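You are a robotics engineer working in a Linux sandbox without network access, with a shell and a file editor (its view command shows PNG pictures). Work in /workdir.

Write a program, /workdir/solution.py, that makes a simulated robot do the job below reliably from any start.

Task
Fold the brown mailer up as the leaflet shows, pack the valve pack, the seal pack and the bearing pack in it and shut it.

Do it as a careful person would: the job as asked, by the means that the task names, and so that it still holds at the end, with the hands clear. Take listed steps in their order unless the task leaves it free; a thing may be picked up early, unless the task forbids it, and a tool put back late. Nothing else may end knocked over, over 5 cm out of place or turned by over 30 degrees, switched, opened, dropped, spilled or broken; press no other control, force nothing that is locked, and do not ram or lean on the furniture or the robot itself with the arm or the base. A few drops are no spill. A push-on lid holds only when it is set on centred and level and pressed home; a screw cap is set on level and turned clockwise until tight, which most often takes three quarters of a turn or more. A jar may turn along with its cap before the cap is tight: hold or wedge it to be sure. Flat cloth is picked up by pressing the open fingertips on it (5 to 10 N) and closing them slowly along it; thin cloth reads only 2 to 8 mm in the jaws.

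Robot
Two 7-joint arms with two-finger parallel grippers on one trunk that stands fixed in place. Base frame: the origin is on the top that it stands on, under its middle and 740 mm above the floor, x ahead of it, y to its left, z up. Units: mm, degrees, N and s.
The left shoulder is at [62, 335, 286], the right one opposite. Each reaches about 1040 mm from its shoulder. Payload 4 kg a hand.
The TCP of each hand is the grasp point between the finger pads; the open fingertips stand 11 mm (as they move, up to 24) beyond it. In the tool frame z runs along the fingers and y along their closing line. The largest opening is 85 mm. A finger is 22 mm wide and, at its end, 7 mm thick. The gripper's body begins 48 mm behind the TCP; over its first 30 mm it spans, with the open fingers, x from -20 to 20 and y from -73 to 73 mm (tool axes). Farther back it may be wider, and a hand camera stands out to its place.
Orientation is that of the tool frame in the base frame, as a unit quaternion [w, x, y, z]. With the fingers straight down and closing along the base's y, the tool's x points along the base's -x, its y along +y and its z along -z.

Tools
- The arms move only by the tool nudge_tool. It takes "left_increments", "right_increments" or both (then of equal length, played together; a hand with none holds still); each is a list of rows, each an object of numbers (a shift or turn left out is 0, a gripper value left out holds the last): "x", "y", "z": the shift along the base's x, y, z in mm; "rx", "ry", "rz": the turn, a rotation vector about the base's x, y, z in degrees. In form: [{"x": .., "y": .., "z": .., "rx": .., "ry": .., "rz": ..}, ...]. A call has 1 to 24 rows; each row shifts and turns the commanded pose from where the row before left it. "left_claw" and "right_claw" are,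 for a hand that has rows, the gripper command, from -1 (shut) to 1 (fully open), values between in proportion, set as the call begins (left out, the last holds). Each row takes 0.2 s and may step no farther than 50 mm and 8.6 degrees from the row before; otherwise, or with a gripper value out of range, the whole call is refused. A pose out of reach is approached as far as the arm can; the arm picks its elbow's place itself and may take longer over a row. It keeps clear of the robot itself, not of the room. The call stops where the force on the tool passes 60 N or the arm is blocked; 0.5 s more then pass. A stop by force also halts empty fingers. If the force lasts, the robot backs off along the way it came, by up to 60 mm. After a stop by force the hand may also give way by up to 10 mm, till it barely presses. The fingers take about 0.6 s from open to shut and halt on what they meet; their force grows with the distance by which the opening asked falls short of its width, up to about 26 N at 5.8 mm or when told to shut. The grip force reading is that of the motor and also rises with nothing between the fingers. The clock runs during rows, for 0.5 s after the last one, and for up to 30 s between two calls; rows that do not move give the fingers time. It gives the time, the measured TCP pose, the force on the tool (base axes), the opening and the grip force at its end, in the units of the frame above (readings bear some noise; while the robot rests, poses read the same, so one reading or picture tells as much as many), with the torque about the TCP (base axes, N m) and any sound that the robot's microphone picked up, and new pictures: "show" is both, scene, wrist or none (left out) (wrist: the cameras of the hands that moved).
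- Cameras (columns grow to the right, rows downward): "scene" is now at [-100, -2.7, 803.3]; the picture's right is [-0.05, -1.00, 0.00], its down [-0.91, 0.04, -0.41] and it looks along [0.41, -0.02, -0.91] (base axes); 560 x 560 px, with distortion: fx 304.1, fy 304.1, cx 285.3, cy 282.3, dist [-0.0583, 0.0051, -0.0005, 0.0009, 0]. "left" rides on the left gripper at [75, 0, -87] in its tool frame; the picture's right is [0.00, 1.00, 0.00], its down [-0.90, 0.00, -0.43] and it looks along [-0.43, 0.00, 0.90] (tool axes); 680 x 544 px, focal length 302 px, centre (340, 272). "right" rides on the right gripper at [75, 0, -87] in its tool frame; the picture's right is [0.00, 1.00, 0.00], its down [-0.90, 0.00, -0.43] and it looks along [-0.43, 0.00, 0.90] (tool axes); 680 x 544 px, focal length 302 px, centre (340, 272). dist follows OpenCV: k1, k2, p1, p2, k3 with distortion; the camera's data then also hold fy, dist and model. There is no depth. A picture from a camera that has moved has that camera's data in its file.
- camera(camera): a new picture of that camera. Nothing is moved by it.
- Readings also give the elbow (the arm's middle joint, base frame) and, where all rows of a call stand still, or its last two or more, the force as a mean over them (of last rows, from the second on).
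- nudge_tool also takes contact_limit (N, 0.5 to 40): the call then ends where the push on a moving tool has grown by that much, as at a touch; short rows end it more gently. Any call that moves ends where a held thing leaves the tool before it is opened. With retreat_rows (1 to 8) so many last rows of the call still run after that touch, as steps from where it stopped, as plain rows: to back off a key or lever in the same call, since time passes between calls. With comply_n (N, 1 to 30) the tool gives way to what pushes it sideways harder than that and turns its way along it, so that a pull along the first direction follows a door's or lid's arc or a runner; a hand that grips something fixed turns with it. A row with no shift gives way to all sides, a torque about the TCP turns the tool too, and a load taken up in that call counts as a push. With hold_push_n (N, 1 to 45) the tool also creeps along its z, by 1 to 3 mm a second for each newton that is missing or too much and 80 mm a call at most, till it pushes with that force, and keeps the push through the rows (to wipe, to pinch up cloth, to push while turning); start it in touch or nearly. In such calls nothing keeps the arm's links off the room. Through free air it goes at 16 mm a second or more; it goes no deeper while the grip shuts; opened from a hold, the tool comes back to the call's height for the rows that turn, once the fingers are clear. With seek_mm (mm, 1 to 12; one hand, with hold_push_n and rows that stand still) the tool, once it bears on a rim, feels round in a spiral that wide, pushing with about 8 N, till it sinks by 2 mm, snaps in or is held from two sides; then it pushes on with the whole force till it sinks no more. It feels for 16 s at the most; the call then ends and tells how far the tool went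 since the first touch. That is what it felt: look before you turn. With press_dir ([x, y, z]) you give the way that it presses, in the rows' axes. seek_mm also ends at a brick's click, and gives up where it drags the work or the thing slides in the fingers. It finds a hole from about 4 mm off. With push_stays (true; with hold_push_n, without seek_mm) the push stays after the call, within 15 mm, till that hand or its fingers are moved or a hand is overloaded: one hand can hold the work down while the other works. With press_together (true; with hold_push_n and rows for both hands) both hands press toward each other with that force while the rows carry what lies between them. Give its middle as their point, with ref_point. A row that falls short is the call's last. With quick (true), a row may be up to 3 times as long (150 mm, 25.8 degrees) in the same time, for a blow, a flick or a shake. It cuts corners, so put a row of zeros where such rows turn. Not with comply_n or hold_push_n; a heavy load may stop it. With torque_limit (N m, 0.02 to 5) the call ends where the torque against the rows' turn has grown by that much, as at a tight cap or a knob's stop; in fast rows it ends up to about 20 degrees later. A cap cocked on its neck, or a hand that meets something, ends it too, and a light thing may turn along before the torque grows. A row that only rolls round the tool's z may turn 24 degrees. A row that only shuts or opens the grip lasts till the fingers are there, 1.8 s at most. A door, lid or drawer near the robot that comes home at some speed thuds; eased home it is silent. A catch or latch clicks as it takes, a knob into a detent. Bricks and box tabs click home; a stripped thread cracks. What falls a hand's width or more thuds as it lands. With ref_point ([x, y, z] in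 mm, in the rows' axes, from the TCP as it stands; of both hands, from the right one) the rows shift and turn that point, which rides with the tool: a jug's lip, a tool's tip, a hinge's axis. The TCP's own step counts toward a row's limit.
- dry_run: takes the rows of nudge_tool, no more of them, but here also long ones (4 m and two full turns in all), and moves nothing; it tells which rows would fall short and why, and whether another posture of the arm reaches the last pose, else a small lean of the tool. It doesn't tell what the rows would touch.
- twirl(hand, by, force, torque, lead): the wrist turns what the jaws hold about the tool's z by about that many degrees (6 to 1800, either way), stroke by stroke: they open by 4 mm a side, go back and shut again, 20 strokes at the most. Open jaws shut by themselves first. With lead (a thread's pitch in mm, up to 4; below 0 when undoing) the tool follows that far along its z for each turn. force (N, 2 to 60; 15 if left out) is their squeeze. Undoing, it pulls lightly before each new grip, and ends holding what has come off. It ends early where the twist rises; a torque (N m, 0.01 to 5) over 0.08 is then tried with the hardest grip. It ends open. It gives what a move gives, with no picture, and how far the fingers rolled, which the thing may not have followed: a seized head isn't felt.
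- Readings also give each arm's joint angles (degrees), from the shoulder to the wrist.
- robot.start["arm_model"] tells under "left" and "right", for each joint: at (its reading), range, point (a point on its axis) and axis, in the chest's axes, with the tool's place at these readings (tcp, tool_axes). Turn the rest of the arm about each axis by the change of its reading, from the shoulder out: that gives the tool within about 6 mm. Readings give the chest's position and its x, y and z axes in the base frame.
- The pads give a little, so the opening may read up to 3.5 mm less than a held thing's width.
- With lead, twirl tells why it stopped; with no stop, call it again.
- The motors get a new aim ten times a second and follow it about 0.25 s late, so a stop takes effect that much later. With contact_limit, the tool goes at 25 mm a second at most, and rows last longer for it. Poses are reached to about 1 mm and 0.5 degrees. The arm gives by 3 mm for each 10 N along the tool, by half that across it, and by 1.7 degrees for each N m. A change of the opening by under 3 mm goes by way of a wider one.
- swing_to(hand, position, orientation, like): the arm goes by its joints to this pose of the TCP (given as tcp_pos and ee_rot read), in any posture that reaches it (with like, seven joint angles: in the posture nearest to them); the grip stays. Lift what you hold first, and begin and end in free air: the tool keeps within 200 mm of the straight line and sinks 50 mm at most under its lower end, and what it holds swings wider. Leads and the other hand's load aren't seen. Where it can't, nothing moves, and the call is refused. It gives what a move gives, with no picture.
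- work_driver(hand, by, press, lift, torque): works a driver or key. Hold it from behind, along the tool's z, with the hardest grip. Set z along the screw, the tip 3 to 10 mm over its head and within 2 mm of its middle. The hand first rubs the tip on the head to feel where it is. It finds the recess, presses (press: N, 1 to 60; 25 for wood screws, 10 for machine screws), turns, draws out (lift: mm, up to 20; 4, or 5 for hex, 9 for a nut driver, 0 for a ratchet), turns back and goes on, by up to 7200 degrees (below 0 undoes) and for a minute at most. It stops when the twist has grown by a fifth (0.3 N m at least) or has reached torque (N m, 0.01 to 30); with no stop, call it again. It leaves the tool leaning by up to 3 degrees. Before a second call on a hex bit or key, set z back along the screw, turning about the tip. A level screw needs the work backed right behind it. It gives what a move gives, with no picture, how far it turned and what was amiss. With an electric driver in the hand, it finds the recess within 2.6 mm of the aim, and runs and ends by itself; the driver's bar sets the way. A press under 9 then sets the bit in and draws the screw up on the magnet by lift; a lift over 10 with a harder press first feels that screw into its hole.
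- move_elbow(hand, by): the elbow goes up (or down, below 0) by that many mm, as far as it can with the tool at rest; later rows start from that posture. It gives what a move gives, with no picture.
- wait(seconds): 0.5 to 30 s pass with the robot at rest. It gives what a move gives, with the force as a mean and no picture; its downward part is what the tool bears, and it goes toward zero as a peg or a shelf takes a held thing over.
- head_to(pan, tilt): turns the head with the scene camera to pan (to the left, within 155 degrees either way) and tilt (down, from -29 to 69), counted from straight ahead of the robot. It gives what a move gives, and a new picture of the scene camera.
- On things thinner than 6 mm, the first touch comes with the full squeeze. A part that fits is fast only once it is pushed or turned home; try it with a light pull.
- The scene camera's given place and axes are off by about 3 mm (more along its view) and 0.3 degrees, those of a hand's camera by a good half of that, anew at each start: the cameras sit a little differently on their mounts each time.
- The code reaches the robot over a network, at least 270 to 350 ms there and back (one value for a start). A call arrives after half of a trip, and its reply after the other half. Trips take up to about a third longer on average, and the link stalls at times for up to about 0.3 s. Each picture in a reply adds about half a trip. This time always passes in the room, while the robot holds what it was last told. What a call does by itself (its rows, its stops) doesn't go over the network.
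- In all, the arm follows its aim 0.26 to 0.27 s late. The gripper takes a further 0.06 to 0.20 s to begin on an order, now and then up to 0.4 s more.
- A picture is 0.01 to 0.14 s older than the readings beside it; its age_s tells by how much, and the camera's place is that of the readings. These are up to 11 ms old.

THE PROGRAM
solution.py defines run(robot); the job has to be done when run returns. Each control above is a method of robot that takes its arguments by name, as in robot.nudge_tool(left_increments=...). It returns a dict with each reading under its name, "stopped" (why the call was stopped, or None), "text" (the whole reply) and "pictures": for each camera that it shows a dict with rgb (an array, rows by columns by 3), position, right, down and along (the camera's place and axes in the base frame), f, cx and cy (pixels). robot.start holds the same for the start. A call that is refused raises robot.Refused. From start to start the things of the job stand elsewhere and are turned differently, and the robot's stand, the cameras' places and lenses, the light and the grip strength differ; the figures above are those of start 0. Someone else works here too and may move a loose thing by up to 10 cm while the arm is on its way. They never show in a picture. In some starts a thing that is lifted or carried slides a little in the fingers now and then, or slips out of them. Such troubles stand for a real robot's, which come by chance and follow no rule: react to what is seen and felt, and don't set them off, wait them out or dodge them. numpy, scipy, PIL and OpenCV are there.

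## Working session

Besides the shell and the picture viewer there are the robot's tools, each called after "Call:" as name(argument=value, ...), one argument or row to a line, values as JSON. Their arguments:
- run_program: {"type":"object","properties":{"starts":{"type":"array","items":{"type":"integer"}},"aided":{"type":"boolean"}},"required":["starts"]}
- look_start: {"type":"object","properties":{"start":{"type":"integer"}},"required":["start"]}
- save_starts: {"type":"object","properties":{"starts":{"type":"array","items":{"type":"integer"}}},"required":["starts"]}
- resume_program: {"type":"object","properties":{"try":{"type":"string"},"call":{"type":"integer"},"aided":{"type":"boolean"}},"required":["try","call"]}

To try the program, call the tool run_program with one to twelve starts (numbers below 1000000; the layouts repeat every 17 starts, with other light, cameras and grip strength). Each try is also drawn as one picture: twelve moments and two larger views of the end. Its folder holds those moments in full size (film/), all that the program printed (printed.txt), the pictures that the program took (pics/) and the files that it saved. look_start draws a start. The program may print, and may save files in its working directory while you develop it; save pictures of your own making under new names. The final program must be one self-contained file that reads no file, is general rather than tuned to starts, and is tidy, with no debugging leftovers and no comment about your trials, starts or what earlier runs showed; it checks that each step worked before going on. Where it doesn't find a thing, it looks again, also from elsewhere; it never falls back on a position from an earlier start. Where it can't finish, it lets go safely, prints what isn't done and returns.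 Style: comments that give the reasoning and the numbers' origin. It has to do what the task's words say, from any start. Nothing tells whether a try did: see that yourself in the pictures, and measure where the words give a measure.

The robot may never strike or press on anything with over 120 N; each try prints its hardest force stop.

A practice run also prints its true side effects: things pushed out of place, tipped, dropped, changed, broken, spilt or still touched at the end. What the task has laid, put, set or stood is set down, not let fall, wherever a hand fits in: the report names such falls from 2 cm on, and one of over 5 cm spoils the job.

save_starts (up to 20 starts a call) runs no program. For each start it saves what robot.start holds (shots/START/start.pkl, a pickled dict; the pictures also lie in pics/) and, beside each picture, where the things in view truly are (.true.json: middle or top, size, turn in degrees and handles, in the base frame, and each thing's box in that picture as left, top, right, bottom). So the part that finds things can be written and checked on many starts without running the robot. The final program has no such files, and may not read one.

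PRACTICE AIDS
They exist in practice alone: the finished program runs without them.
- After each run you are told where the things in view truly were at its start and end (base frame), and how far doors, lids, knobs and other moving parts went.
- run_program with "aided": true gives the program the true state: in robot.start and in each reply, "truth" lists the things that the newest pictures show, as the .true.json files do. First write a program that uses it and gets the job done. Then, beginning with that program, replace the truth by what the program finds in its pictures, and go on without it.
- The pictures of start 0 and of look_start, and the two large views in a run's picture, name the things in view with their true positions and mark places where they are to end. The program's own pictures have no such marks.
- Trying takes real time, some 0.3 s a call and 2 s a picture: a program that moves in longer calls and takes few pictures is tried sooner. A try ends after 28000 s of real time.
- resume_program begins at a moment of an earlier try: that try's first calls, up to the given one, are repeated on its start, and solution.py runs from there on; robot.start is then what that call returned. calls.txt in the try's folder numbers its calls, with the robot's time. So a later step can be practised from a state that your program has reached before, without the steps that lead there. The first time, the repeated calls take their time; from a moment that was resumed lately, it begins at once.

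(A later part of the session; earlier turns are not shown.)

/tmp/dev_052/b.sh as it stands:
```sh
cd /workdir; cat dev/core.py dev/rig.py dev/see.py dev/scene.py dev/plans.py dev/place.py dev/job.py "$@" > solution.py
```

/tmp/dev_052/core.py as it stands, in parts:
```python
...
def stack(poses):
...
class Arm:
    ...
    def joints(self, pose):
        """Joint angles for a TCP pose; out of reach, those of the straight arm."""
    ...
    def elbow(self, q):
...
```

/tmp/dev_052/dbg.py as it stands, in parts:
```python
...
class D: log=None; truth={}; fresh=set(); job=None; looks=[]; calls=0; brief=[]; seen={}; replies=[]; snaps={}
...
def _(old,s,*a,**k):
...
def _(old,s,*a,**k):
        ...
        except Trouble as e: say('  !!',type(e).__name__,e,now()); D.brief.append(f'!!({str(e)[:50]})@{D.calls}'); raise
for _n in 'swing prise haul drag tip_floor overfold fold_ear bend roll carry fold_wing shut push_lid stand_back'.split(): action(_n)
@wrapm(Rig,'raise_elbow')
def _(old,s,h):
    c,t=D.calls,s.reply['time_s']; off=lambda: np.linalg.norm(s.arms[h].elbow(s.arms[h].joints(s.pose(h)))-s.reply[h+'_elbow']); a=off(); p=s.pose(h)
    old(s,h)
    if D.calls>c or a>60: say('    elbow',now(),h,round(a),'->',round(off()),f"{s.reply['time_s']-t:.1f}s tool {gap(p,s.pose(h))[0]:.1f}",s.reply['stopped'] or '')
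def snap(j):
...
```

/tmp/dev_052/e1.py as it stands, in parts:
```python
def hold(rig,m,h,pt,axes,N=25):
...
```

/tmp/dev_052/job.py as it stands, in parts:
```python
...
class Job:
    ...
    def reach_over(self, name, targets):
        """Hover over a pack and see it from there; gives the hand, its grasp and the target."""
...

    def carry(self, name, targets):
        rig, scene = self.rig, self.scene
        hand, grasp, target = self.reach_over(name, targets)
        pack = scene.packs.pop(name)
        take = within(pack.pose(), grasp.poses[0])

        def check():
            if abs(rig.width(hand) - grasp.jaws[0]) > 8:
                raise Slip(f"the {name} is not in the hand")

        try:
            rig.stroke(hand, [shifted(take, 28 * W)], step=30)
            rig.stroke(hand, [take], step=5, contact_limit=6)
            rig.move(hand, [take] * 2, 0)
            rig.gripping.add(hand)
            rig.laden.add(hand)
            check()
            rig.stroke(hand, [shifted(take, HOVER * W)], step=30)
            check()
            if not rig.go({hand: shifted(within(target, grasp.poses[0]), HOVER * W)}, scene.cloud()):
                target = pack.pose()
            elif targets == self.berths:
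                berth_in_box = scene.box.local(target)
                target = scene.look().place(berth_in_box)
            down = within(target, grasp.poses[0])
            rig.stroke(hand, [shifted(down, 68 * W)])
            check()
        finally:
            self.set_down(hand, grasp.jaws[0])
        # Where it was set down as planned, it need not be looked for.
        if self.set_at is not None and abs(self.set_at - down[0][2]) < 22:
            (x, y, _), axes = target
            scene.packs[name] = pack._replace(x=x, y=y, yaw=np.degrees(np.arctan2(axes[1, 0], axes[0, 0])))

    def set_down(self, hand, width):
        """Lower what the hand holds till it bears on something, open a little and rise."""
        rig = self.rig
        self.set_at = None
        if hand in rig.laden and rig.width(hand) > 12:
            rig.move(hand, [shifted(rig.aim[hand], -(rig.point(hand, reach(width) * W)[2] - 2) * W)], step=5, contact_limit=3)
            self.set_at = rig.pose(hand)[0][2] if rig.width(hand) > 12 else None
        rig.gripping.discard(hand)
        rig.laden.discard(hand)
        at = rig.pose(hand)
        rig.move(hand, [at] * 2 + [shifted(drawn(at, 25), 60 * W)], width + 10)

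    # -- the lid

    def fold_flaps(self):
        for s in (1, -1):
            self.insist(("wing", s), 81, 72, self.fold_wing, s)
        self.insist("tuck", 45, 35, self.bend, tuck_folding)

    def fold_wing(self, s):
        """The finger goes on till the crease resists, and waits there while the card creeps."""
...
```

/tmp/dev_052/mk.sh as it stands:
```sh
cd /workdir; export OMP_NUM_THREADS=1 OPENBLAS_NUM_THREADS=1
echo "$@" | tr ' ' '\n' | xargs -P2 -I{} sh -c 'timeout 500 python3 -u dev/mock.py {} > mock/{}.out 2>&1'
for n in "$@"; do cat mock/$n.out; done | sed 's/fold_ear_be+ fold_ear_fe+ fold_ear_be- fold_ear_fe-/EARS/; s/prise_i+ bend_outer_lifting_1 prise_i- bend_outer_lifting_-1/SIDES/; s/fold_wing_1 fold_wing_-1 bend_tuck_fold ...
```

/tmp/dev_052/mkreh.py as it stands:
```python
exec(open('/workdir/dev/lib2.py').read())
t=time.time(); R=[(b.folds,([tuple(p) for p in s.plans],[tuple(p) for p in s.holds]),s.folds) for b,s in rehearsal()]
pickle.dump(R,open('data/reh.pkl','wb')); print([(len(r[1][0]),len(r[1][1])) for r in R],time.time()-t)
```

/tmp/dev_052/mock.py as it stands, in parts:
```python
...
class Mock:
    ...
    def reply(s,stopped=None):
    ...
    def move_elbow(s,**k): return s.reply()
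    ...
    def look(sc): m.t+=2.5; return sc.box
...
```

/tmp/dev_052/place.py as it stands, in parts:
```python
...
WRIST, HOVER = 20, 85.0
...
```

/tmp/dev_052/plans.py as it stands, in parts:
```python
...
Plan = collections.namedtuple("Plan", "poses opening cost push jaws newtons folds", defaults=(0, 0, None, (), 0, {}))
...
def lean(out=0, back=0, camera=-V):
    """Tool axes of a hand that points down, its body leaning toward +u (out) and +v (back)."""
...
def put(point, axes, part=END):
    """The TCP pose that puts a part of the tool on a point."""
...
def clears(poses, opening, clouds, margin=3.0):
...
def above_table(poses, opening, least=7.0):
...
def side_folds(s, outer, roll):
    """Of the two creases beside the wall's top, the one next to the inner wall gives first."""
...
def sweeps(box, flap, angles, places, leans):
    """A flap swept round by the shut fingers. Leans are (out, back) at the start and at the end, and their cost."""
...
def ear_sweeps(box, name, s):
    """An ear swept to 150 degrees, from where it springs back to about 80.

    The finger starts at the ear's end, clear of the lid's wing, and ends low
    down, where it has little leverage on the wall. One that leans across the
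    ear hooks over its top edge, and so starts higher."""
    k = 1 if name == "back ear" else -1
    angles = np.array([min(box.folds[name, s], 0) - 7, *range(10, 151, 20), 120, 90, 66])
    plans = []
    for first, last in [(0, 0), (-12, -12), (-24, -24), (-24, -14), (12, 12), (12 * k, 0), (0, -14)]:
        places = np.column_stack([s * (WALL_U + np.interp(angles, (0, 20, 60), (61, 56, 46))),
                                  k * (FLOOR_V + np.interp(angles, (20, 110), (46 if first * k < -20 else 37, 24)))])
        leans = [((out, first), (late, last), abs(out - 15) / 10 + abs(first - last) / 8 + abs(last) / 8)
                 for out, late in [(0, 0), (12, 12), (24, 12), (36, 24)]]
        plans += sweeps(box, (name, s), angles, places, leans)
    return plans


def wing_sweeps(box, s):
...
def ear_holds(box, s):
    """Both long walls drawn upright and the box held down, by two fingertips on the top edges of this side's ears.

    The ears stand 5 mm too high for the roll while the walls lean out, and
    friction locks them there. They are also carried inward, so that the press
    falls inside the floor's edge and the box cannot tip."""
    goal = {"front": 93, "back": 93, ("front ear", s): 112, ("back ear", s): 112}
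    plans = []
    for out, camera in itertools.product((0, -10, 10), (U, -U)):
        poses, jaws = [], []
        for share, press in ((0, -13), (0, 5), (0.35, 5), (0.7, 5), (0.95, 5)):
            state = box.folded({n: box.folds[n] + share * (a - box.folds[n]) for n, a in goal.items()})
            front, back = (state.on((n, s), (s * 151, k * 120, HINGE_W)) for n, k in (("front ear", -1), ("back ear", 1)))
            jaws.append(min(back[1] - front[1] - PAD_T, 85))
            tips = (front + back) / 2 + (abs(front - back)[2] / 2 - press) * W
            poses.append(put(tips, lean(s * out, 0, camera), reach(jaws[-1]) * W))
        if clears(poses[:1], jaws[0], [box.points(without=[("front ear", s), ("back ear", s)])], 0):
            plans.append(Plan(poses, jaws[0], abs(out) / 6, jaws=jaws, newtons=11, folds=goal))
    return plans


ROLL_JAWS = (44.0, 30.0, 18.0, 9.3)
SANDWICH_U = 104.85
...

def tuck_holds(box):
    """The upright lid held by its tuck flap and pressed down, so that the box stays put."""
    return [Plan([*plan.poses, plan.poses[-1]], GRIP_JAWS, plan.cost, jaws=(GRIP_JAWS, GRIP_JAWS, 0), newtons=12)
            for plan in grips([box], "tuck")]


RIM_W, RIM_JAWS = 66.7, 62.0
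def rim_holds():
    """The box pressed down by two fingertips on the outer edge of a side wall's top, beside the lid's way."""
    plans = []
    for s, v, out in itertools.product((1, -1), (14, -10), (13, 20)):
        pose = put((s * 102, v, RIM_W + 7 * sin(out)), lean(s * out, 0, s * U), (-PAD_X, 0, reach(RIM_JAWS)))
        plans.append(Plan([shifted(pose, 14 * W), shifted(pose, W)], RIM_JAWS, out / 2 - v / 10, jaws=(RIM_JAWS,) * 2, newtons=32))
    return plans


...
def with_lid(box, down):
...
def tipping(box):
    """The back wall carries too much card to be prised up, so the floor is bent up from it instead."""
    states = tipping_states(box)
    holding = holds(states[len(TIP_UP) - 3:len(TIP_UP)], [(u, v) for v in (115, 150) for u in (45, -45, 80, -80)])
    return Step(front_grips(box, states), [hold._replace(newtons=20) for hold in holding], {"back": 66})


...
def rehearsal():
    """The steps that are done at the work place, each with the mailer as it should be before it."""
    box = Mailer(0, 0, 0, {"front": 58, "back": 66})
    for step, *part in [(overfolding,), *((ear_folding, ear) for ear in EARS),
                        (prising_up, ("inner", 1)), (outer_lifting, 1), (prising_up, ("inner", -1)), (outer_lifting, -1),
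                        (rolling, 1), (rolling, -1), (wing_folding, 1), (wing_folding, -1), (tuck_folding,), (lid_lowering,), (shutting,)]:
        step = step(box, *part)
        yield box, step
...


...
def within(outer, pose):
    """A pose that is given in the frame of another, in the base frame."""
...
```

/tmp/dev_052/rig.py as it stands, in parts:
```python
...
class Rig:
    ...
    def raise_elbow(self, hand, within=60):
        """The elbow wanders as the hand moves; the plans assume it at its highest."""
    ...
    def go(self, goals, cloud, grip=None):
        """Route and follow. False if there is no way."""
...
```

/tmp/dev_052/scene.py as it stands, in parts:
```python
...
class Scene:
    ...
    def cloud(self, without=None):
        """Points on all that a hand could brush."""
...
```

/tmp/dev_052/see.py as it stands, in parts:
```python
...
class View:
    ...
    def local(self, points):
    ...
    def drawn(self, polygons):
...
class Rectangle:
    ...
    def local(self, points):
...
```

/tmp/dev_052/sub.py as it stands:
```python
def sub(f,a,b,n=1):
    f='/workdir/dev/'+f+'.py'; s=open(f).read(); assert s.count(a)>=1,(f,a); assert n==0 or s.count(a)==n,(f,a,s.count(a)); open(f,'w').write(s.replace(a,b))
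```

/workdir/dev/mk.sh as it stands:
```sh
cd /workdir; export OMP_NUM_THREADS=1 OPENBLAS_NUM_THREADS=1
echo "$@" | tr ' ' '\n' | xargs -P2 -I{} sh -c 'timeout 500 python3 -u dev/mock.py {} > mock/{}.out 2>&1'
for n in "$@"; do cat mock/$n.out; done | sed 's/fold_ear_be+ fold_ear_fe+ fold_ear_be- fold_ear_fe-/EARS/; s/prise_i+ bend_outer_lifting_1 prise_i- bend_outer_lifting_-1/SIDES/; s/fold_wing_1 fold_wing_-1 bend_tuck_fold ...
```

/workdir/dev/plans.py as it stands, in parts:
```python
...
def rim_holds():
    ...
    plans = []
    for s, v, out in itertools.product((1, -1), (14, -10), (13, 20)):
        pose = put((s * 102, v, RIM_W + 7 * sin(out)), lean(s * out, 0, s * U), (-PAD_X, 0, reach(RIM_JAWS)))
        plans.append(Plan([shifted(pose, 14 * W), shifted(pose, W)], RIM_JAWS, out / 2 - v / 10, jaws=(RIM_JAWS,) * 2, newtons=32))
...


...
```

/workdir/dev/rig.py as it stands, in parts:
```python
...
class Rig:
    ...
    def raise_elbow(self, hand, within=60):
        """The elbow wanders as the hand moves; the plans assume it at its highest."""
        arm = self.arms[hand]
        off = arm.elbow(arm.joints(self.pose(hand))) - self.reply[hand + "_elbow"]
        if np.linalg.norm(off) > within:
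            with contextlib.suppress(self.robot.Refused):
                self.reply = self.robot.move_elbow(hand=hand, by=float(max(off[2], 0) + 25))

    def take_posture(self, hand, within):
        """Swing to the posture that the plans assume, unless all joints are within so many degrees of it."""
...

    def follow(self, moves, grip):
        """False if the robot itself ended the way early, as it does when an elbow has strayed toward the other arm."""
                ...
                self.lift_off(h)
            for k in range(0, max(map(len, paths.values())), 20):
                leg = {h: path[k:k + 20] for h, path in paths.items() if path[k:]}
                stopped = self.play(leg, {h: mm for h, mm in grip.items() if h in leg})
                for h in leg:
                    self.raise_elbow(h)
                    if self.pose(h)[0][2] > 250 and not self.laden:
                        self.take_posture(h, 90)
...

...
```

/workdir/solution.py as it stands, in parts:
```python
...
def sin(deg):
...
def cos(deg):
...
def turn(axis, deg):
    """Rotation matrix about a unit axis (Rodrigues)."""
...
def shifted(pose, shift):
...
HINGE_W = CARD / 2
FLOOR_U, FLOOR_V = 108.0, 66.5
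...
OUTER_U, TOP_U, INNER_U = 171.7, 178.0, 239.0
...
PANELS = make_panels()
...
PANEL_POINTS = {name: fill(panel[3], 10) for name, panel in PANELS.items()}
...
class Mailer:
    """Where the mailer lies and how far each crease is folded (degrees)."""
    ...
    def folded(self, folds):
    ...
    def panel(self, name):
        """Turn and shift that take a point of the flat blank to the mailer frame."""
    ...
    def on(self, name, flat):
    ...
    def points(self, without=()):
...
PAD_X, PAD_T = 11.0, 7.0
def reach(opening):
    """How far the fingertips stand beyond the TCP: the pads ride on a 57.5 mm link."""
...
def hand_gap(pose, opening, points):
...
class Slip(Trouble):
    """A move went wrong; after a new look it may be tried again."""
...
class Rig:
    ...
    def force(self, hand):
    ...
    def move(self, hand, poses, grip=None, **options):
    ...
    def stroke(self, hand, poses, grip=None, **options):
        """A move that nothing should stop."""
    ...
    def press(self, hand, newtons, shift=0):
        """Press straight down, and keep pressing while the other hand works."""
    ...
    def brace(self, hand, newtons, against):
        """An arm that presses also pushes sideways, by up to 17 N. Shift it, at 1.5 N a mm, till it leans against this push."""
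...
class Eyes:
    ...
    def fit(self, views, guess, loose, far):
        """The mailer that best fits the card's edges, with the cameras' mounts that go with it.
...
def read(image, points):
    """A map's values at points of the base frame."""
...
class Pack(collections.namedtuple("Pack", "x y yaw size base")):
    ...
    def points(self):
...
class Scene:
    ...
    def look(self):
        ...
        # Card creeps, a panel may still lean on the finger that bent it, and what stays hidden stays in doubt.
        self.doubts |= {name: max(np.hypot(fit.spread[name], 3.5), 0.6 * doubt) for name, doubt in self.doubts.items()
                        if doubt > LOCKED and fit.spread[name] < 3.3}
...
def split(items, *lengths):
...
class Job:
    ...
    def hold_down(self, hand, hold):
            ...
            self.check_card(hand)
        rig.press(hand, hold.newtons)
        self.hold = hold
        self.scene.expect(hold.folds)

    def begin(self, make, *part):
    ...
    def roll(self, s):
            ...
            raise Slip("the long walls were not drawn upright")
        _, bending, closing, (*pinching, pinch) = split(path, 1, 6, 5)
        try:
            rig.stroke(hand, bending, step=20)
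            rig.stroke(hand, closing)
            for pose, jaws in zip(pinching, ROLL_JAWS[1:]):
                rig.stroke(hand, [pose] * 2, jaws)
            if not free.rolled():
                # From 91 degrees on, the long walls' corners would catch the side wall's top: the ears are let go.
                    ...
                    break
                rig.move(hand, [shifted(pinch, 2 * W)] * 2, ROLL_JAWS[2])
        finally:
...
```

```bash
cd /workdir; cat > /tmp/e.py <<'E'
exec(open('dev/sub.py').read())
# 1 dbg
sub('dbg',"def _(old,s,h):\n    c,t=D.calls","def _(old,s,h,*x):\n    c,t=D.calls")
sub('dbg',"    old(s,h)\n    if D.calls>c or a>60","    old(s,h,*x)\n    if D.calls>c or a>60")
# 2 rim holds
sub('plans',"itertools.product((1, -1), (14, -10), (13, 20)):","itertools.product((1, -1), (14, -10), (26, 31)):")
sub('plans',"RIM_JAWS, out / 2 - v / 10,","RIM_JAWS, abs(out - 30) / 2 - v / 10,")
sub('plans','''on the outer edge of a side wall's top, beside the lid's way."""''','''on the outer edge of a side wall's top.

    From a lean of 26 degrees on, the block on the hand's back is out of the lid's way."""''')
sub('job',"""        rig.press(hand, hold.newtons)
        self.hold = hold""","""        rig.press(hand, hold.newtons)
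        if hold.newtons > 30:
            rig.brace(hand, hold.newtons, 0)
        self.hold = hold""")
# 3 roll
s=open('dev/plans.py').read()
a=s.index('ROLL_JAWS = '); b=s.index('def tuck_holds')
s=s[:a]+'''# The jaws as they close over an inner wall, and how far down both walls the fingertips then touch.
ROLL_JAWS, ROLL_LEGS = (66.0, 55.0, 44.0, 30.0, 18.0, 9.3), (41, 44, 46, 46, 46, 46)
BENDING = (0, 0.2, 0.4, 0.6, 0.8)


def rolls(box, s):
    """An inner wall rolled over: the upper finger bends it in, then the jaws close over both walls.

    The finger keeps to one spot far out on the wall, where it takes the least force
    and does not drag the box. The hand ends leaning along the wall, so that the
    edge of its palm can press the wall's top."""
    outer, roll = box.folds["outer", s], box.folds["top", s] + box.folds["inner", s]
    way = [(outer - 8, roll - 12), *((outer + share * (90 - outer), roll + share * (92 - roll)) for share in BENDING)]
    lid = box.points(without=[n for n in PANELS if n not in ("lid", "tuck", ("wing", s))])
    wide, plans = ROLL_JAWS[0], []
    for first, last in itertools.product((-8, -16, -28), (-36, -40)):
        closing = []
        for jaws, leg, back in zip(ROLL_JAWS, ROLL_LEGS, np.interp(ROLL_JAWS, (44, wide), (last, first))):
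            # Both fingertips lie on the V of the upright outer wall and the inner wall; the three layers are 9.3 mm thick.
            half = np.degrees(np.arcsin((jaws - 9.3) / 2 / leg))
            top = np.array([s * (FLOOR_U - 3.15 * cos(half)), 0, 65.2 + 3.15 * sin(half)])
            point = top + (leg * cos(half) - HINGE_W * sin(half)) * lean(s * half)[:, 2] - (8 + 0.8 * (back - first)) * V
            closing.append(put(point, turn(V, s * half) @ lean(0, back, -V), reach(jaws) * W))
        axes = closing[0][1]
        tip = np.array([(x, -np.sign(s * axes[0, 1]) * (wide / 2 + y), reach(wide)) for x in (-PAD_X, PAD_X) for y in (0, PAD_T)])
        poses = []
        for state in (box.folded(side_folds(s, *folds)) for folds in way):
            normal = state.panel(("inner", s))[0][:, 2]
            depth = tip @ axes.T @ normal
            point = state.on(("inner", s), (s * (TOP_U + ROLL_LEGS[0] + 5), -8, 0)) - (depth.max() - depth.mean()) * normal
            poses.append(put(point, axes, tip.mean(0)))
        poses += closing
        if all(clears([pose], jaws, [lid]) and above_table([pose], jaws, 4) for pose, jaws in zip(poses, (wide,) * len(way) + ROLL_JAWS)):
            plans.append(Plan(poses, wide, abs(first + 8) / 6 + abs(last + 36) / 3))
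    return plans


'''+s[b:]
open('dev/plans.py','w').write(s)
sub('plans','("front ear", s): 112, ("back ear", s): 112}','("front ear", s): 106, ("back ear", s): 106}')
sub('plans',"tips = (front + back) / 2 + (abs(front - back)[2] / 2 - press) * W","tips = (front + back) / 2 + (abs(front - back)[2] / 2 - press) * W + 3 * s * U")
sub('job',"""        _, bending, closing, (*pinching, pinch) = split(path, 1, 6, 5)
        try:
            rig.stroke(hand, bending, step=20)
            rig.stroke(hand, closing)
            for pose, jaws in zip(pinching, ROLL_JAWS[1:]):
                rig.stroke(hand, [pose] * 2, jaws)
""","""        _, bending, (*closing, pinch) = split(path, 1, len(BENDING) + 1)
        level = rig.pose(helper)[0][2]
        try:
            rig.stroke(hand, bending, step=15)
            for pose, jaws in zip(closing, ROLL_JAWS[1:]):
                if level - rig.pose(helper)[0][2] > 8 or np.linalg.norm(rig.force(hand)) > 25:
                    raise Slip("the box has slipped from under the fingers, or the wall has caught")
                # While the V is wide, jaws that closed ahead of the arm would push the box away.
                if jaws > 40:
                    rig.stroke(hand, [pose])
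                rig.stroke(hand, [pose] * 2, jaws)
""")
sub('job',"rig.move(hand, [shifted(pinch, 2 * W)] * 2, ROLL_JAWS[2])","rig.move(hand, [shifted(pinch, 2 * W)] * 2, ROLL_JAWS[-2])")
# 4 ear sweeps
sub('plans',"""        plans += sweeps(box, (name, s), angles, places, leans)
    return plans""","""        plans += sweeps(box, (name, s), angles, places, leans)
    # A wing that is brushed stays bent and is in the way later; the back wall that bears it rises a little in the sweep.
    wing = np.vstack([box.folded({"back": box.folds["back"] + more}).on(("wing", s), PANEL_POINTS["wing", s]) for more in (-3, 5)])
    return [plan._replace(cost=plan.cost + max(12 - min(hand_gap(pose, 0, wing) for pose in plan.poses), 0)) for plan in plans]""")
sub('plans',"[(0, 0), (-12, -12), (-24, -24), (-24, -14),","[(0, 0), (-12, -12), (-24, -24), (-30, -30), (-24, -14),")
sub('plans','for hold in holding], {"back": 66})','for hold in holding], {"back": 69})')
sub('plans','Mailer(0, 0, 0, {"front": 58, "back": 66})','Mailer(0, 0, 0, {"front": 58, "back": 69})')
# 7 vision
sub('scene',"np.hypot(fit.spread[name], 3.5)","np.hypot(fit.spread[name], 2.5)")
E
python3 /tmp/e.py; grep -n "SANDWICH_U" dev/*.py | head; sh dev/b.sh dev/dbg.py; cat > /tmp/t.py <<'E'
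exec(open('/workdir/solution.py').read().split('# ---- development helpers')[0])
np.set_printoptions(precision=1,suppress=True,linewidth=200)
for s in (1,-1):
  box=Mailer(0,0,0,{'front':90,'back':92}|side_folds(s,45,48))
  ps=rolls(box,s); print(len(ps),[p.cost for p in ps])
  p=ps[0]
  for q,j in zip(p.poses,(66,)*6+ROLL_JAWS):
    print(j,q[0],[q[0]+q[1]@(0,k*j/2,reach(j)) for k in (1,-1)],q[1][:,2].round(2))
box=Mailer(0,0,0,{'front':76,'back':70})
for p in sorted(ear_sweeps(box,'back ear',1),key=lambda p:p.cost)[:14]:
        a=p.poses[0][1]; c=a[:,0]; b=p.poses[-1][1]
        L=lambda a:f"({np.degrees(np.arctan2(-a[0,2],-a[2,2])):.0f},{np.degrees(np.arcsin(np.clip(-a[1,2],-1,1))):.0f})"
        print(L(a),L(b),'+-'[int(c[np.abs(c[:2]).argmax()]<0)]+'uv'[np.abs(c[:2]).argmax()],round(p.cost,1))
box=Mailer(0,0,0,{'front':90,'back':88,'tuck':55,('wing',1):84,('wing',-1):84})
for h in rim_holds()[:4]:
    print(h.cost,[round(hand_gap(h.poses[-1],RIM_JAWS,np.vstack([with_lid(box,a).on(n,PANEL_POINTS[n]) for n in ('lid','tuck',('wing',1))])),1) for a in range(0,92,10)])
E
python3 /tmp/t.py
```

```text
6 [0.0, 1.3333333333333333, 1.3333333333333333, 2.6666666666666665, 3.3333333333333335, 4.666666666666667]
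66 [220.6 -10.4  73.1] [array([185. ,  -8. ,  83.6]), array([232.6,  -8. ,  38. ])] [-0.7  0.1 -0.7]
66 [198.2 -10.4  84.3] [array([162.6,  -8. ,  94.8]), array([210.3,  -8. ,  49.1])] [-0.7  0.1 -0.7]
66 [175.1 -10.4  89.8] [array([139.4,  -8. , 100.3]), array([187.1,  -8. ,  54.6])] [-0.7  0.1 -0.7]
66 [151.9 -10.4  89.1] [array([116.3,  -8. ,  99.6]), array([164. ,  -8. ,  53.9])] [-0.7  0.1 -0.7]
66 [131.5 -10.4  83.6] [array([95.9, -8. , 94.1]), array([143.5,  -8. ,  48.5])] [-0.7  0.1 -0.7]
66 [114.1 -10.4  74.6] [array([78.4, -8. , 85.1]), array([126.1,  -8. ,  39.4])] [-0.7  0.1 -0.7]
66.0 [ 97.7 -10.4  59. ] [array([62.1, -8. , 69.5]), array([109.8,  -8. ,  23.9])] [-0.7  0.1 -0.7]
55.0 [95.7 -4.2 51.1] [array([62.7,  3.2, 49.6]), array([109.7,   3.2,  21.1])] [-0.5  0.4 -0.8]
44.0 [95.9  1.6 43.8] [array([68.9, 14.4, 35.8]), array([109.6,  14.4,  19.2])] [-0.3  0.6 -0.8]
30.0 [99.2  0.6 41. ] [array([80.3, 14.4, 25.9]), array([109.5,  14.4,  19.2])] [-0.2  0.6 -0.8]
18.0 [102.4   0.2  39.5] [array([91.6, 14.4, 20.9]), array([109.5,  14.4,  19.2])] [-0.1  0.6 -0.8]
9.3 [104.8   0.2  38.8] [array([100.2,  14.4,  19.2]), array([109.5,  14.4,  19.2])] [ 0.   0.6 -0.8]
6 [0.0, 1.3333333333333333, 1.3333333333333333, 2.6666666666666665, 3.3333333333333335, 4.666666666666667]
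66 [-220.6  -10.4   73.1] [array([-232.6,   -8. ,   38. ]), array([-185. ,   -8. ,   83.6])] [ 0.7  0.1 -0.7]
66 [-198.2  -10.4   84.3] [array([-210.3,   -8. ,   49.1]), array([-162.6,   -8. ,   94.8])] [ 0.7  0.1 -0.7]
66 [-175.1  -10.4   89.8] [array([-187.1,   -8. ,   54.6]), array([-139.4,   -8. ,  100.3])] [ 0.7  0.1 -0.7]
66 [-151.9  -10.4   89.1] [array([-164. ,   -8. ,   53.9]), array([-116.3,   -8. ,   99.6])] [ 0.7  0.1 -0.7]
66 [-131.5  -10.4   83.6] [array([-143.5,   -8. ,   48.5]), array([-95.9,  -8. ,  94.1])] [ 0.7  0.1 -0.7]
66 [-114.1  -10.4   74.6] [array([-126.1,   -8. ,   39.4]), array([-78.4,  -8. ,  85.1])] [ 0.7  0.1 -0.7]
66.0 [-97.7 -10.4  59. ] [array([-109.8,   -8. ,   23.9]), array([-62.1,  -8. ,  69.5])] [ 0.7  0.1 -0.7]
55.0 [-95.7  -4.2  51.1] [array([-109.7,    3.2,   21.1]), array([-62.7,   3.2,  49.6])] [ 0.5  0.4 -0.8]
44.0 [-95.9   1.6  43.8] [array([-109.6,   14.4,   19.2]), array([-68.9,  14.4,  35.8])] [ 0.3  0.6 -0.8]
30.0 [-99.2   0.6  41. ] [array([-109.5,   14.4,   19.2]), array([-80.3,  14.4,  25.9])] [ 0.2  0.6 -0.8]
18.0 [-102.4    0.2   39.5] [array([-109.5,   14.4,   19.2]), array([-91.6,  14.4,  20.9])] [ 0.1  0.6 -0.8]
9.3 [-104.8    0.2   38.8] [array([-109.5,   14.4,   19.2]), array([-100.2,   14.4,   19.2])] [ 0.   0.6 -0.8]
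(26,-22) (13,-23) +u 3.9
(26,-22) (13,-23) -u 3.9
(27,-27) (14,-29) +u 4.7
(27,-27) (14,-29) -u 4.7
(38,-19) (26,-22) +u 5.1
(38,-19) (26,-22) -u 5.1
(40,-24) (27,-27) -v 5.8
(40,-24) (27,-27) +v 5.8
(40,-24) (27,-27) +u 5.8
(40,-24) (27,-27) -u 5.8
(26,-22) (12,-14) +u 6.0
(26,-22) (12,-14) -u 6.0
(38,-19) (26,-22) -v 7.5
(38,-19) (25,-13) -v 7.5
0.6000000000000001 [np.float64(4.6), np.float64(3.0), np.float64(4.1), np.float64(4.5), np.float64(4.3), np.float64(-0.0), np.float64(0.8), np.float64(4.2), np.float64(4.0), np.float64(8.3)]
-0.8999999999999999 [np.float64(4.6), np.float64(2.9), np.float64(4.5), np.float64(4.6), np.float64(4.8), np.float64(-0.2), np.float64(0.9), np.float64(4.0), np.float64(4.1), np.float64(8.7)]
3.0 [np.float64(8.6), np.float64(5.7), np.float64(4.0), np.float64(1.6), np.float64(2.1), np.float64(4.4), np.float64(0.5), np.float64(2.7), np.float64(4.9), np.float64(8.3)]
1.5 [np.float64(9.5), np.float64(6.1), np.float64(4.0), np.float64(2.0), np.float64(2.4), np.float64(4.6), np.float64(0.8), np.float64(3.1), np.float64(4.7), np.float64(8.7)]
```

```bash
cd /workdir; grep -n "class Room" -A62 dev/see.py | sed -n 30,64p; grep -n "blocked" runs/052_start5/log.txt | cut -c1-200; tail -22 runs/052_start5/log.txt | cut -c1-220
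```

```text
349-        the front is where a person would stand."""
350-        places, z = points[..., :2] - self.table.middle, points[..., 2]
351-        gap = np.minimum(self.table.half[1] + 20 - places @ self.back, self.table.half[0] + 170 - abs(places @ self.table.axes[:, 0]))
352-        for foot, rear, half in self.leaflets:
353-            places = points[..., :2] - foot
354-            beyond = np.stack([abs(places @ (rear[1], -rear[0])) - half, z * sin(27) - places @ rear * cos(27), z - 270])
355-            gap = np.minimum(gap, np.linalg.norm(np.maximum(beyond, 0), axis=0) + np.minimum(beyond.max(0), 0))
356-        return gap
357-
358-
359-# --------------------------------------------------------------- the packs
360-
361-PACK_SIZES = {"valve pack": (85, 40, 20), "seal pack": (60, 45, 17), "bearing pack": (75, 35, 17)}
362-
363-
364-class Pack(collections.namedtuple("Pack", "x y yaw size base")):
365-    """A pack as it lies: size is its length, width and height that way up, base the height that it lies on."""
366-
367-    def pose(self):
368-        return np.array([self.x, self.y, self.base]), turn(W, self.yaw)
369-
370-    def corners(self, spare=0.0):
371-        middle = (self.x, self.y, self.base + self.size[2] / 2)
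372-        return CORNERS * (np.divide(self.size, 2) + (spare, spare, 0)) @ turn(W, self.yaw).T + middle
373-
374-    def points(self):
375-        grid = np.stack(np.meshgrid(*(np.linspace(-a / 2, a / 2, 2 + int(a / 10)) for a in self.size)), -1).reshape(-1, 3)
376-        return grid @ turn(W, self.yaw).T + (self.x, self.y, self.base + self.size[2] / 2)
377-
378-
379-def likeness(view, name):
380-    """How much each pixel looks like this pack: its own colour counts fully, its white label less."""
381-    blue = (view.blue > 0.2) & ~view.table
382-    plain = ~(blue | view.yellow | view.card | view.table)
265:    [331 682s] r[-217.  -10.   76.] F[ 0.3 -0.2 -0.7] w51.8 l[60. -9. 96.] F[ 0.4  0.3 -0.4] w0.0 stopped in row 18 (right hand): the arm was blocked (upper arm on something outside); the commande
267:  approach failed: stopped in row 18 (right hand): the arm was blocked (upper arm on something outside); the commanded pose is now the measured one 7 85 [(21, 'right')]
268:  !! Slip stopped in row 18 (right hand): the arm was blocked (upper arm on something outside); the commanded pose is now the measured one [332 686s]
271:    [336 693s] r[-217.  -10.   75.] F[ 0.3 -0.1  0.2] w51.8 l[60. -9. 95.] F[ 1.   0.2 -0.6] w0.0 stopped in row 2 (right hand): the arm was blocked (upper arm on something outside); the commanded
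273:  approach failed: stopped in row 2 (right hand): the arm was blocked (upper arm on something outside); the commanded pose is now the measured one 7 86 [(20, 'right')]
274:  !! Slip stopped in row 2 (right hand): the arm was blocked (upper arm on something outside); the commanded pose is now the measured one [337 694s]
277:    [341 700s] r[-218.  -12.   73.] F[-0.3  0.2  0.2] w51.8 l[63. -9. 96.] F[-0.3 -0.1 -0.4] w0.0 stopped in row 3 (right hand): the arm was blocked (upper arm on something outside); the commanded
279:  approach failed: stopped in row 3 (right hand): the arm was blocked (upper arm on something outside); the commanded pose is now the measured one 7 86 [(20, 'right')]
280:  !! Slip stopped in row 3 (right hand): the arm was blocked (upper arm on something outside); the commanded pose is now the measured one [342 706s]
290:    [356 730s] r[-213.  -13.   61.] F[ 0.6 -0.5  0.5] w51.8 stopped in row 2 (right hand): the arm was blocked (upper arm on something outside); the commanded pose is now
291:  !! Slip stopped in row 2 (right hand): the arm was blocked (upper arm on something outside); the commanded pose is now the measured one [356 730s]
304:    [373 761s] r[-183.   -4.   49.] F[-0.  -0.4 -0.4] w2.7 stopped in row 3 (right hand): the arm was blocked (upper arm on something outside); the commanded pose is now
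305:  !! Slip stopped in row 3 (right hand): the arm was blocked (upper arm on something outside); the commanded pose is now the measured one [373 761s]
306:    [374 763s] r[-188.   -7.   65.] F[ 0.4  0.6 -0.3] w38.1 stopped in row 3 (right hand): the arm was blocked; the commanded pose is now the measured one
310:    [379 771s] l[ 68. -11.  26.] F[-0.3  0.2 -0.3] w0.0 r[-187.   -2.   74.] F[ 1.   0.7 -0.1] w38.1 stopped in row 2 (right hand): the arm was blocked (upper arm on something outside); the comman
    [356 730s] r[-213.  -13.   61.] F[ 0.6 -0.5  0.5] w51.8 stopped in row 2 (right hand): the arm was blocked (upper arm on something outside); the commanded pose is now
  !! Slip stopped in row 2 (right hand): the arm was blocked (upper arm on something outside); the commanded pose is now the measured one [356 730s]
  look[359 731s] (285,245,77) shift 0 edges 514 stray 0.011 n4 cpu 3.1 o-=1 i-=47 | err 0.6 fe-:78/72 fe+:77/74
bend outer_lifting -1 [359 731s]
    [360 737s] l[ 70. -11.  17.] F[-0.   0.1  0.2] w0.0
    [361 738s] r[-221.  -14.   70.] F[-0.2 -0.3 -0.1] w51.8 l[ 70. -10.  16.] F[-0.1 -0.1 -0.7] w0.0
    elbow [362 744s] right 183 -> 129 5.5s tool 0.5 
  way[362 744s] 21 right lean(-32,-15,-v)@[-218.  -13.   67.] hold lean(12,-0,+u)@[ 70. -10.   6.]
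  look[365 745s] (285,245,77) shift 0 edges 520 stray 0.007 n2 cpu 1.8 o-=0 i-=47 | err 0.6 fe-:78/72 fe+:77/74
    [366 749s] l[70. -9.  7.] F[ 0.3 -0.   0.3] w0.0
    [367 751s] l[ 71. -10.   5.] F[-0.9  1.8 33.7] w0.0
  look[370 753s] (285,245,77) shift 0 edges 521 stray 0.015 n2 cpu 1.1 i+=52~4 | err 0.6 fe-:78/72 fe+:77/74
    [371 756s] r[-195.   -2.   28.] F[ 0.6 -0.2 -0.6] w51.8
    [372 758s] r[-193.   -1.   26.] F[ 1.8 -0.2  0.6] w3.1
    [373 761s] r[-183.   -4.   49.] F[-0.  -0.4 -0.4] w2.7 stopped in row 3 (right hand): the arm was blocked (upper arm on something outside); the commanded pose is now
  !! Slip stopped in row 3 (right hand): the arm was blocked (upper arm on something outside); the commanded pose is now the measured one [373 761s]
    [374 763s] r[-188.   -7.   65.] F[ 0.4  0.6 -0.3] w38.1 stopped in row 3 (right hand): the arm was blocked; the commanded pose is now the measured one
  look[377 764s] (285,247,77) shift 2 edges 486 stray 0.015 n4 cpu 2.9 o-=6 i-=56 | err 2.1 fe-:78/72 fe+:77/73
stand_back [377 764s]
    [378 770s] l[ 67. -10.  18.] F[-1.4  0.1 -0.1] w0.0
    [379 771s] l[ 68. -11.  26.] F[-0.3  0.2 -0.3] w0.0 r[-187.   -2.   74.] F[ 1.   0.7 -0.1] w38.1 stopped in row 2 (right hand): the arm was blocked (upper arm on something outside); the commanded pose is now
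    elbow [380 774s] right 249 -> 76 3.9s tool 0.5 
```

```bash
cd /workdir; cat dev/q25.py; python3 dev/q25.py 052_start5 right 322 333; grep -h "    elbow" runs/052_*/log.txt | awk '{print $5,$7}' | sort -n | tr '\n' ';' | cut -c1-1500
```

```text
exec(open('/workdir/dev/rl.py').read())
np.set_printoptions(precision=0,suppress=True,linewidth=220)
d,h=sys.argv[1:3]; L,rig=load_run(d); a,b=map(int,sys.argv[3:5]); arm=rig.arms[h]
for c,n,k,x in L['replies']:
    if a<=c<=b and n!='camera' and n!='head_to':
        rig.reply=x; q=arm.joints(rig.pose(h)); print(c,n[:10],rig.pose(h)[0],'q',np.array(x[h+'_joint angles']),'plan',q,'elb',np.array(x[h+'_elbow']),arm.elbow(q),(x['text'].split('\n')[0][:150] if n=='move_elbow' else ''))
322 nudge_tool [227.  -4.  24.] q [ 60.  36.  -4. 122.   7.  22.   7.] plan [ 63.  36.  -0. 122.   0.  22.  14.] elb [ 190. -115.  623.] [ 173. -109.  625.] 
323 nudge_tool [228.   2.  24.] q [ 60.  37.  -4. 120.   7.  25.   7.] plan [ 64.  37.  -0. 120.   1.  24.  12.] elb [ 190. -112.  620.] [ 172. -104.  622.] 
324 nudge_tool [228.   2.  24.] q [ 60.  37.  -4. 119.   7.  26.   7.] plan [ 64.  37.  -0. 119.   1.  26.  12.] elb [ 190. -111.  623.] [ 173. -102.  621.] 
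325 nudge_tool [246.  84.  83.] q [ 62.  36.  -6. 102.   6.  42.   6.] plan [ 66.  36.  -0. 103.   0.  42.  11.] elb [ 182. -116.  626.] [ 160. -105.  627.] 
326 nudge_tool [240.  64. 113.] q [ 60.  31.  -7. 105.   5.  44.   7.] plan [ 65.  30.  -0. 106.   0.  44.  12.] elb [ 173. -144.  646.] [ 148. -136.  649.] 
330 nudge_tool [240.  64. 113.] q [ 60.  31.  -7. 105.   5.  44.   7.] plan [ 65.  31.  -0. 105.   0.  44.  12.] elb [ 169. -147.  645.] [ 149. -135.  648.] 
331 nudge_tool [248.  20.  93.] q [  0.  44. -54. 134. -81.  -3.  34.] plan [ 38.  30.  -0. 135. -91.  31.  42.] elb [ 350. -337.  593.] [ 224. -201.  651.] 
332 move_elbow [248.  20.  93.] q [  1.  43. -52. 134. -79.  -2.  32.] plan [ 38.  30.  -0. 135. -91.  31.  42.] elb [ 340. -331.  598.] [ 224. -201.  651.] time_s: 685.6
60 59;60 61;61 23;61 25;61 31;61 35;61 42;61 60;61 61;61 62;62 11;62 20;62 32;62 45;62 57;62 61;62 62;62 62;63 26;63 61;63 63;63 9;64 6;64 64;64 64;64 64;64 64;64 8;65 10;65 22;65 26;65 26;66 14;66 27;66 33;66 66;67 28;67 35;67 65;67 67;67 67;68 31;68 65;68 68;68 70;69 13;69 25;69 49;69 7;70 70;70 70;71 30;71 44;71 48;71 63;71 70;71 71;72 18;72 28;72 63;73 10;73 59;73 70;73 71;73 73;73 75;73 8;74 38;74 70;75 18;75 30;75 65;75 70;76 43;76 9;77 31;77 77;78 18;78 38;78 70;79 29;79 32;79 69;80 16;80 27;80 58;81 17;81 54;81 75;82 18;82 3;82 59;83 12;83 16;83 23;83 60;84 8;85 14;85 16;85 64;87 6;88 53;88 55;88 57;89 16;89 23;89 36;89 79;90 26;90 49;91 36;92 27;93 31;93 6;94 37;94 73;95 16;95 26;97 64;97 72;97 92;99 20;99 36;99 63;101 29;101 71;102 63;102 73;103 103;103 40;104 104;104 2;104 3;104 32;106 57;106 73;108 28;109 10;109 60;111 13;111 21;111 6;112 28;114 13;114 22;114 77;117 11;117 69;117 8;119 9;122 70;124 12;126 24;128 67;129 58;130 68;130 70;131 17;132 42;137 23;143 23;144 68;144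 88;146 69;148 33;153 21;153 75;153 77;157 65;168 23;172 62;183 129;184 104;184 20;187 184;190 179;191 181;191 63;194 182;249 76;
```

```bash
cd /workdir; cat > /tmp/e.py <<'E'
exec(open('dev/sub.py').read())
sub('plans',"put((s * 102, v, RIM_W + 7 * sin(out))","put((s * 103.5, v, RIM_W + 7 * sin(out))")
sub('rig','''        arm = self.arms[hand]
        off = arm.elbow(arm.joints(self.pose(hand))) - self.reply[hand + "_elbow"]
        if np.linalg.norm(off) > within:
            with contextlib.suppress(self.robot.Refused):
                self.reply = self.robot.move_elbow(hand=hand, by=float(max(off[2], 0) + 25))
''','''        arm = self.arms[hand]
        for least in (within, 90):
            off = arm.elbow(arm.joints(self.pose(hand))) - self.reply[hand + "_elbow"]
            if np.linalg.norm(off) > least:
                with contextlib.suppress(self.robot.Refused):
                    self.reply = self.robot.move_elbow(hand=hand, by=float(max(off[2], 0) + 25))
''')
sub('rig','''    def follow(self, moves, grip):''','''    def cramped(self, hand, poses):
        """Whether the elbow comes within 250 mm of a fixed thing."""
        arm = self.arms[hand]
        return min(obstacle(arm.elbow(arm.joints(stack(poses)))).min() for obstacle in self.obstacles) < 250

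    def legs(self, paths):
        """The paths in parts, after each of which the elbows are seen to. They stray most while the forearm rolls."""
        shares = np.full(max(map(len, paths.values())), 1 / 20)
        for h, path in paths.items():
            roll = abs(np.diff(self.arms[h].joints(stack([self.aim[h], *path]))[:, 4]))
            shares[:len(path)] = np.maximum(shares[:len(path)], roll / (25 if self.cramped(h, path) else 70))
        part = (np.cumsum(shares) - shares) // 1
        for k in np.unique(part):
            rows = np.flatnonzero(part == k)
            yield {h: path[rows[0]:rows[-1] + 1] for h, path in paths.items() if path[rows[0]:]}

    def follow(self, moves, grip):''')
sub('rig','''            for k in range(0, max(map(len, paths.values())), 20):
                leg = {h: path[k:k + 20] for h, path in paths.items() if path[k:]}
                stopped''','''            for leg in self.legs(paths):
                stopped''')
sub('rig',"                    self.raise_elbow(h)\n                    if self.pose","                    self.raise_elbow(h, 35 if self.cramped(h, paths[h]) else 60)\n                    if self.pose")
s=open('dev/job.py').read()
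a=s.index('    def carry(self, name, targets):'); b=s.index('    # -- the lid')
s=s[:a]+'''    def carry(self, name, targets):
        rig, scene = self.rig, self.scene
        hand, grasp, target = self.reach_over(name, targets)
        pack, width = scene.packs.pop(name), grasp.jaws[0]
        take = within(pack.pose(), grasp.poses[0])

        def check():
            if abs(rig.width(hand) - width) > 8:
                raise Slip(f"the {name} is not in the hand")

        def bring(place, in_box):
            if not rig.go({hand: shifted(within(place, grasp.poses[0]), HOVER * W)}, scene.cloud()):
                raise Slip(f"there is no way for the {name}")
            if in_box:
                berth_in_box = scene.box.local(place)
                place = scene.look().place(berth_in_box)
            down = within(place, grasp.poses[0])
            rig.stroke(hand, [shifted(down, 68 * W)])
            check()
            if not self.lower(hand):
                raise Slip(f"the arm does not get down with the {name}")
            # Where it was set down as planned, it need not be looked for.
            if rig.width(hand) > 12 and abs(rig.pose(hand)[0][2] - down[0][2]) < 22:
                (x, y, _), axes = place
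                scene.packs[name] = pack._replace(x=x, y=y, yaw=np.degrees(np.arctan2(axes[1, 0], axes[0, 0])))

        try:
            rig.stroke(hand, [shifted(take, 28 * W)], step=30)
            rig.stroke(hand, [take], step=5, contact_limit=6)
            rig.move(hand, [take] * 2, 0)
            rig.gripping.add(hand)
            rig.laden.add(hand)
            check()
            rig.stroke(hand, [shifted(take, HOVER * W)], step=30)
            check()
            try:
                bring(target, targets == self.berths)
            except Slip:
                check()
                bring(pack.pose(), False)
        finally:
            if hand in rig.laden and rig.width(hand) > 12:
                self.lower(hand)
            rig.gripping.discard(hand)
            rig.laden.discard(hand)
            at = rig.pose(hand)
            rig.move(hand, [at] * 2 + [shifted(drawn(at, 25), 60 * W)], width + 10)

    def lower(self, hand):
        """Lower what the hand holds till it bears on something. False if the arm does not get that far."""
        rig = self.rig
        for _ in range(2):
            height = rig.point(hand, reach(rig.width(hand)) * W)[2]
            if rig.move(hand, [shifted(rig.aim[hand], (2 - height) * W)], step=5, contact_limit=3) != "out of reach":
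                rig.laden.discard(hand)
                return True
            rig.raise_elbow(hand, 0)
        return False

'''+s[b:]
open('dev/job.py','w').write(s)
sub('dbg',"for _n in 'swing prise haul","for _n in 'swing prise haul")
E
python3 /tmp/e.py; sh dev/b.sh dev/dbg.py; time python3 dev/mkreh.py; time sh dev/mk.sh 12 5
```

```text
[(160, 152), (43, 128), (118, 125), (44, 106), (114, 88), (10, 85), (7, 85), (10, 77), (7, 77), (6, 6), (6, 33), (70, 50), (70, 50), (36, 8), (72, 8), (36, 8)] 28.29442596435547
start 12: Stopped: the valve pack is not in sight. Not done: pack the three packs; fold the lid's wings and tuck flap; shut the lid.
WALLS overfold EARS SIDES !! MOCK call 88 {'arms': (-6,)} roll_1 roll_-1 valve-IN stand_back [133 389s] cpu 55
start 5: Stopped: the valve pack is not in sight. Not done: pack the three packs; fold the lid's wings and tuck flap; shut the lid.
valve-sp seal-sp bearing-sp prise_front haul drag haul drag tip_floor haul drag BOX stand_back [166 479s] cpu 85
real	0m29.587s
user	0m29.611s
sys	0m0.166s

real	1m27.271s
user	2m20.351s
sys	0m1.802s
```

```bash
cd /workdir; cat dev/mock.py | sed -n 1,76p | cut -c1-220 | grep -n -i "pack\|set_down\|carry\|width" ; tail -5 mock/12.log 2>/dev/null; ls mock | head
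```

```text
17:            x,y,z,w=Rotation.from_matrix(R).as_quat(); r[h+'_tcp_pos']=list(p); r[h+'_ee_rot']=[w,x,y,z]; r[h+'_gripper_width']=max(s.w[h],3)
53:        sc.box=ns['Mailer'](*d['box']); sc.packs={k:ns['Pack'](*p) for k,p in d['packs'].items()}; sc.rig.obstacles.append(sc.room.gap); sc.park()
57:    R=ns['Rig']; w=R.width; J=ns['Job']; c=J.reach_over; held=[0]
59:    J.reach_over=reach_over; R.width=lambda r,h: held[0] if h in r.laden else w(r,h)
0.out
0.txt
1.out
1.txt
10.out
10.txt
11.out
11.txt
12.out
12.txt
```

```bash
cd /workdir; python3 - <<'E'
s=open('dev/mock.py').read()
s=s.replace("R.width=lambda r,h: held[0] if h in r.laden else w(r,h)","R.width=lambda r,h: held[0] if h in r.gripping and held[0] else w(r,h); cy=J.carry\n    def carry(j,*a):\n        try: return cy(j,*a)\n        finally: held[0]=0\n    J.carry=carry")
open('dev/mock.py','w').write(s)
E
time sh dev/mk.sh 12 5 6 13
```

```text
start 12: WALLS overfold EARS SIDES !! MOCK call 88 {'arms': (-6,)} roll_1 roll_-1 valve-IN seal-sp seal-IN bearing-IN FLAPS push_lid shut stand_back [201 598s] cpu 74
start 5: valve-sp seal-sp bearing-sp prise_front haul drag haul drag tip_floor haul drag BOX valve-IN seal-IN bearing-IN FLAPS push_lid shut stand_back [242 695s] cpu 104
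start 6: valve-sp seal-sp swing prise_front haul drag tip_floor haul drag BOX valve-IN seal-IN bearing-IN FLAPS push_lid shut stand_back [238 712s] cpu 236
start 13: valve-sp seal-sp bearing-sp prise_front haul drag haul drag tip_floor drag BOX valve-IN seal-IN bearing-IN FLAPS push_lid shut stand_back [243 715s] cpu 99
real	5m19.360s
user	8m34.945s
sys	0m3.397s
```

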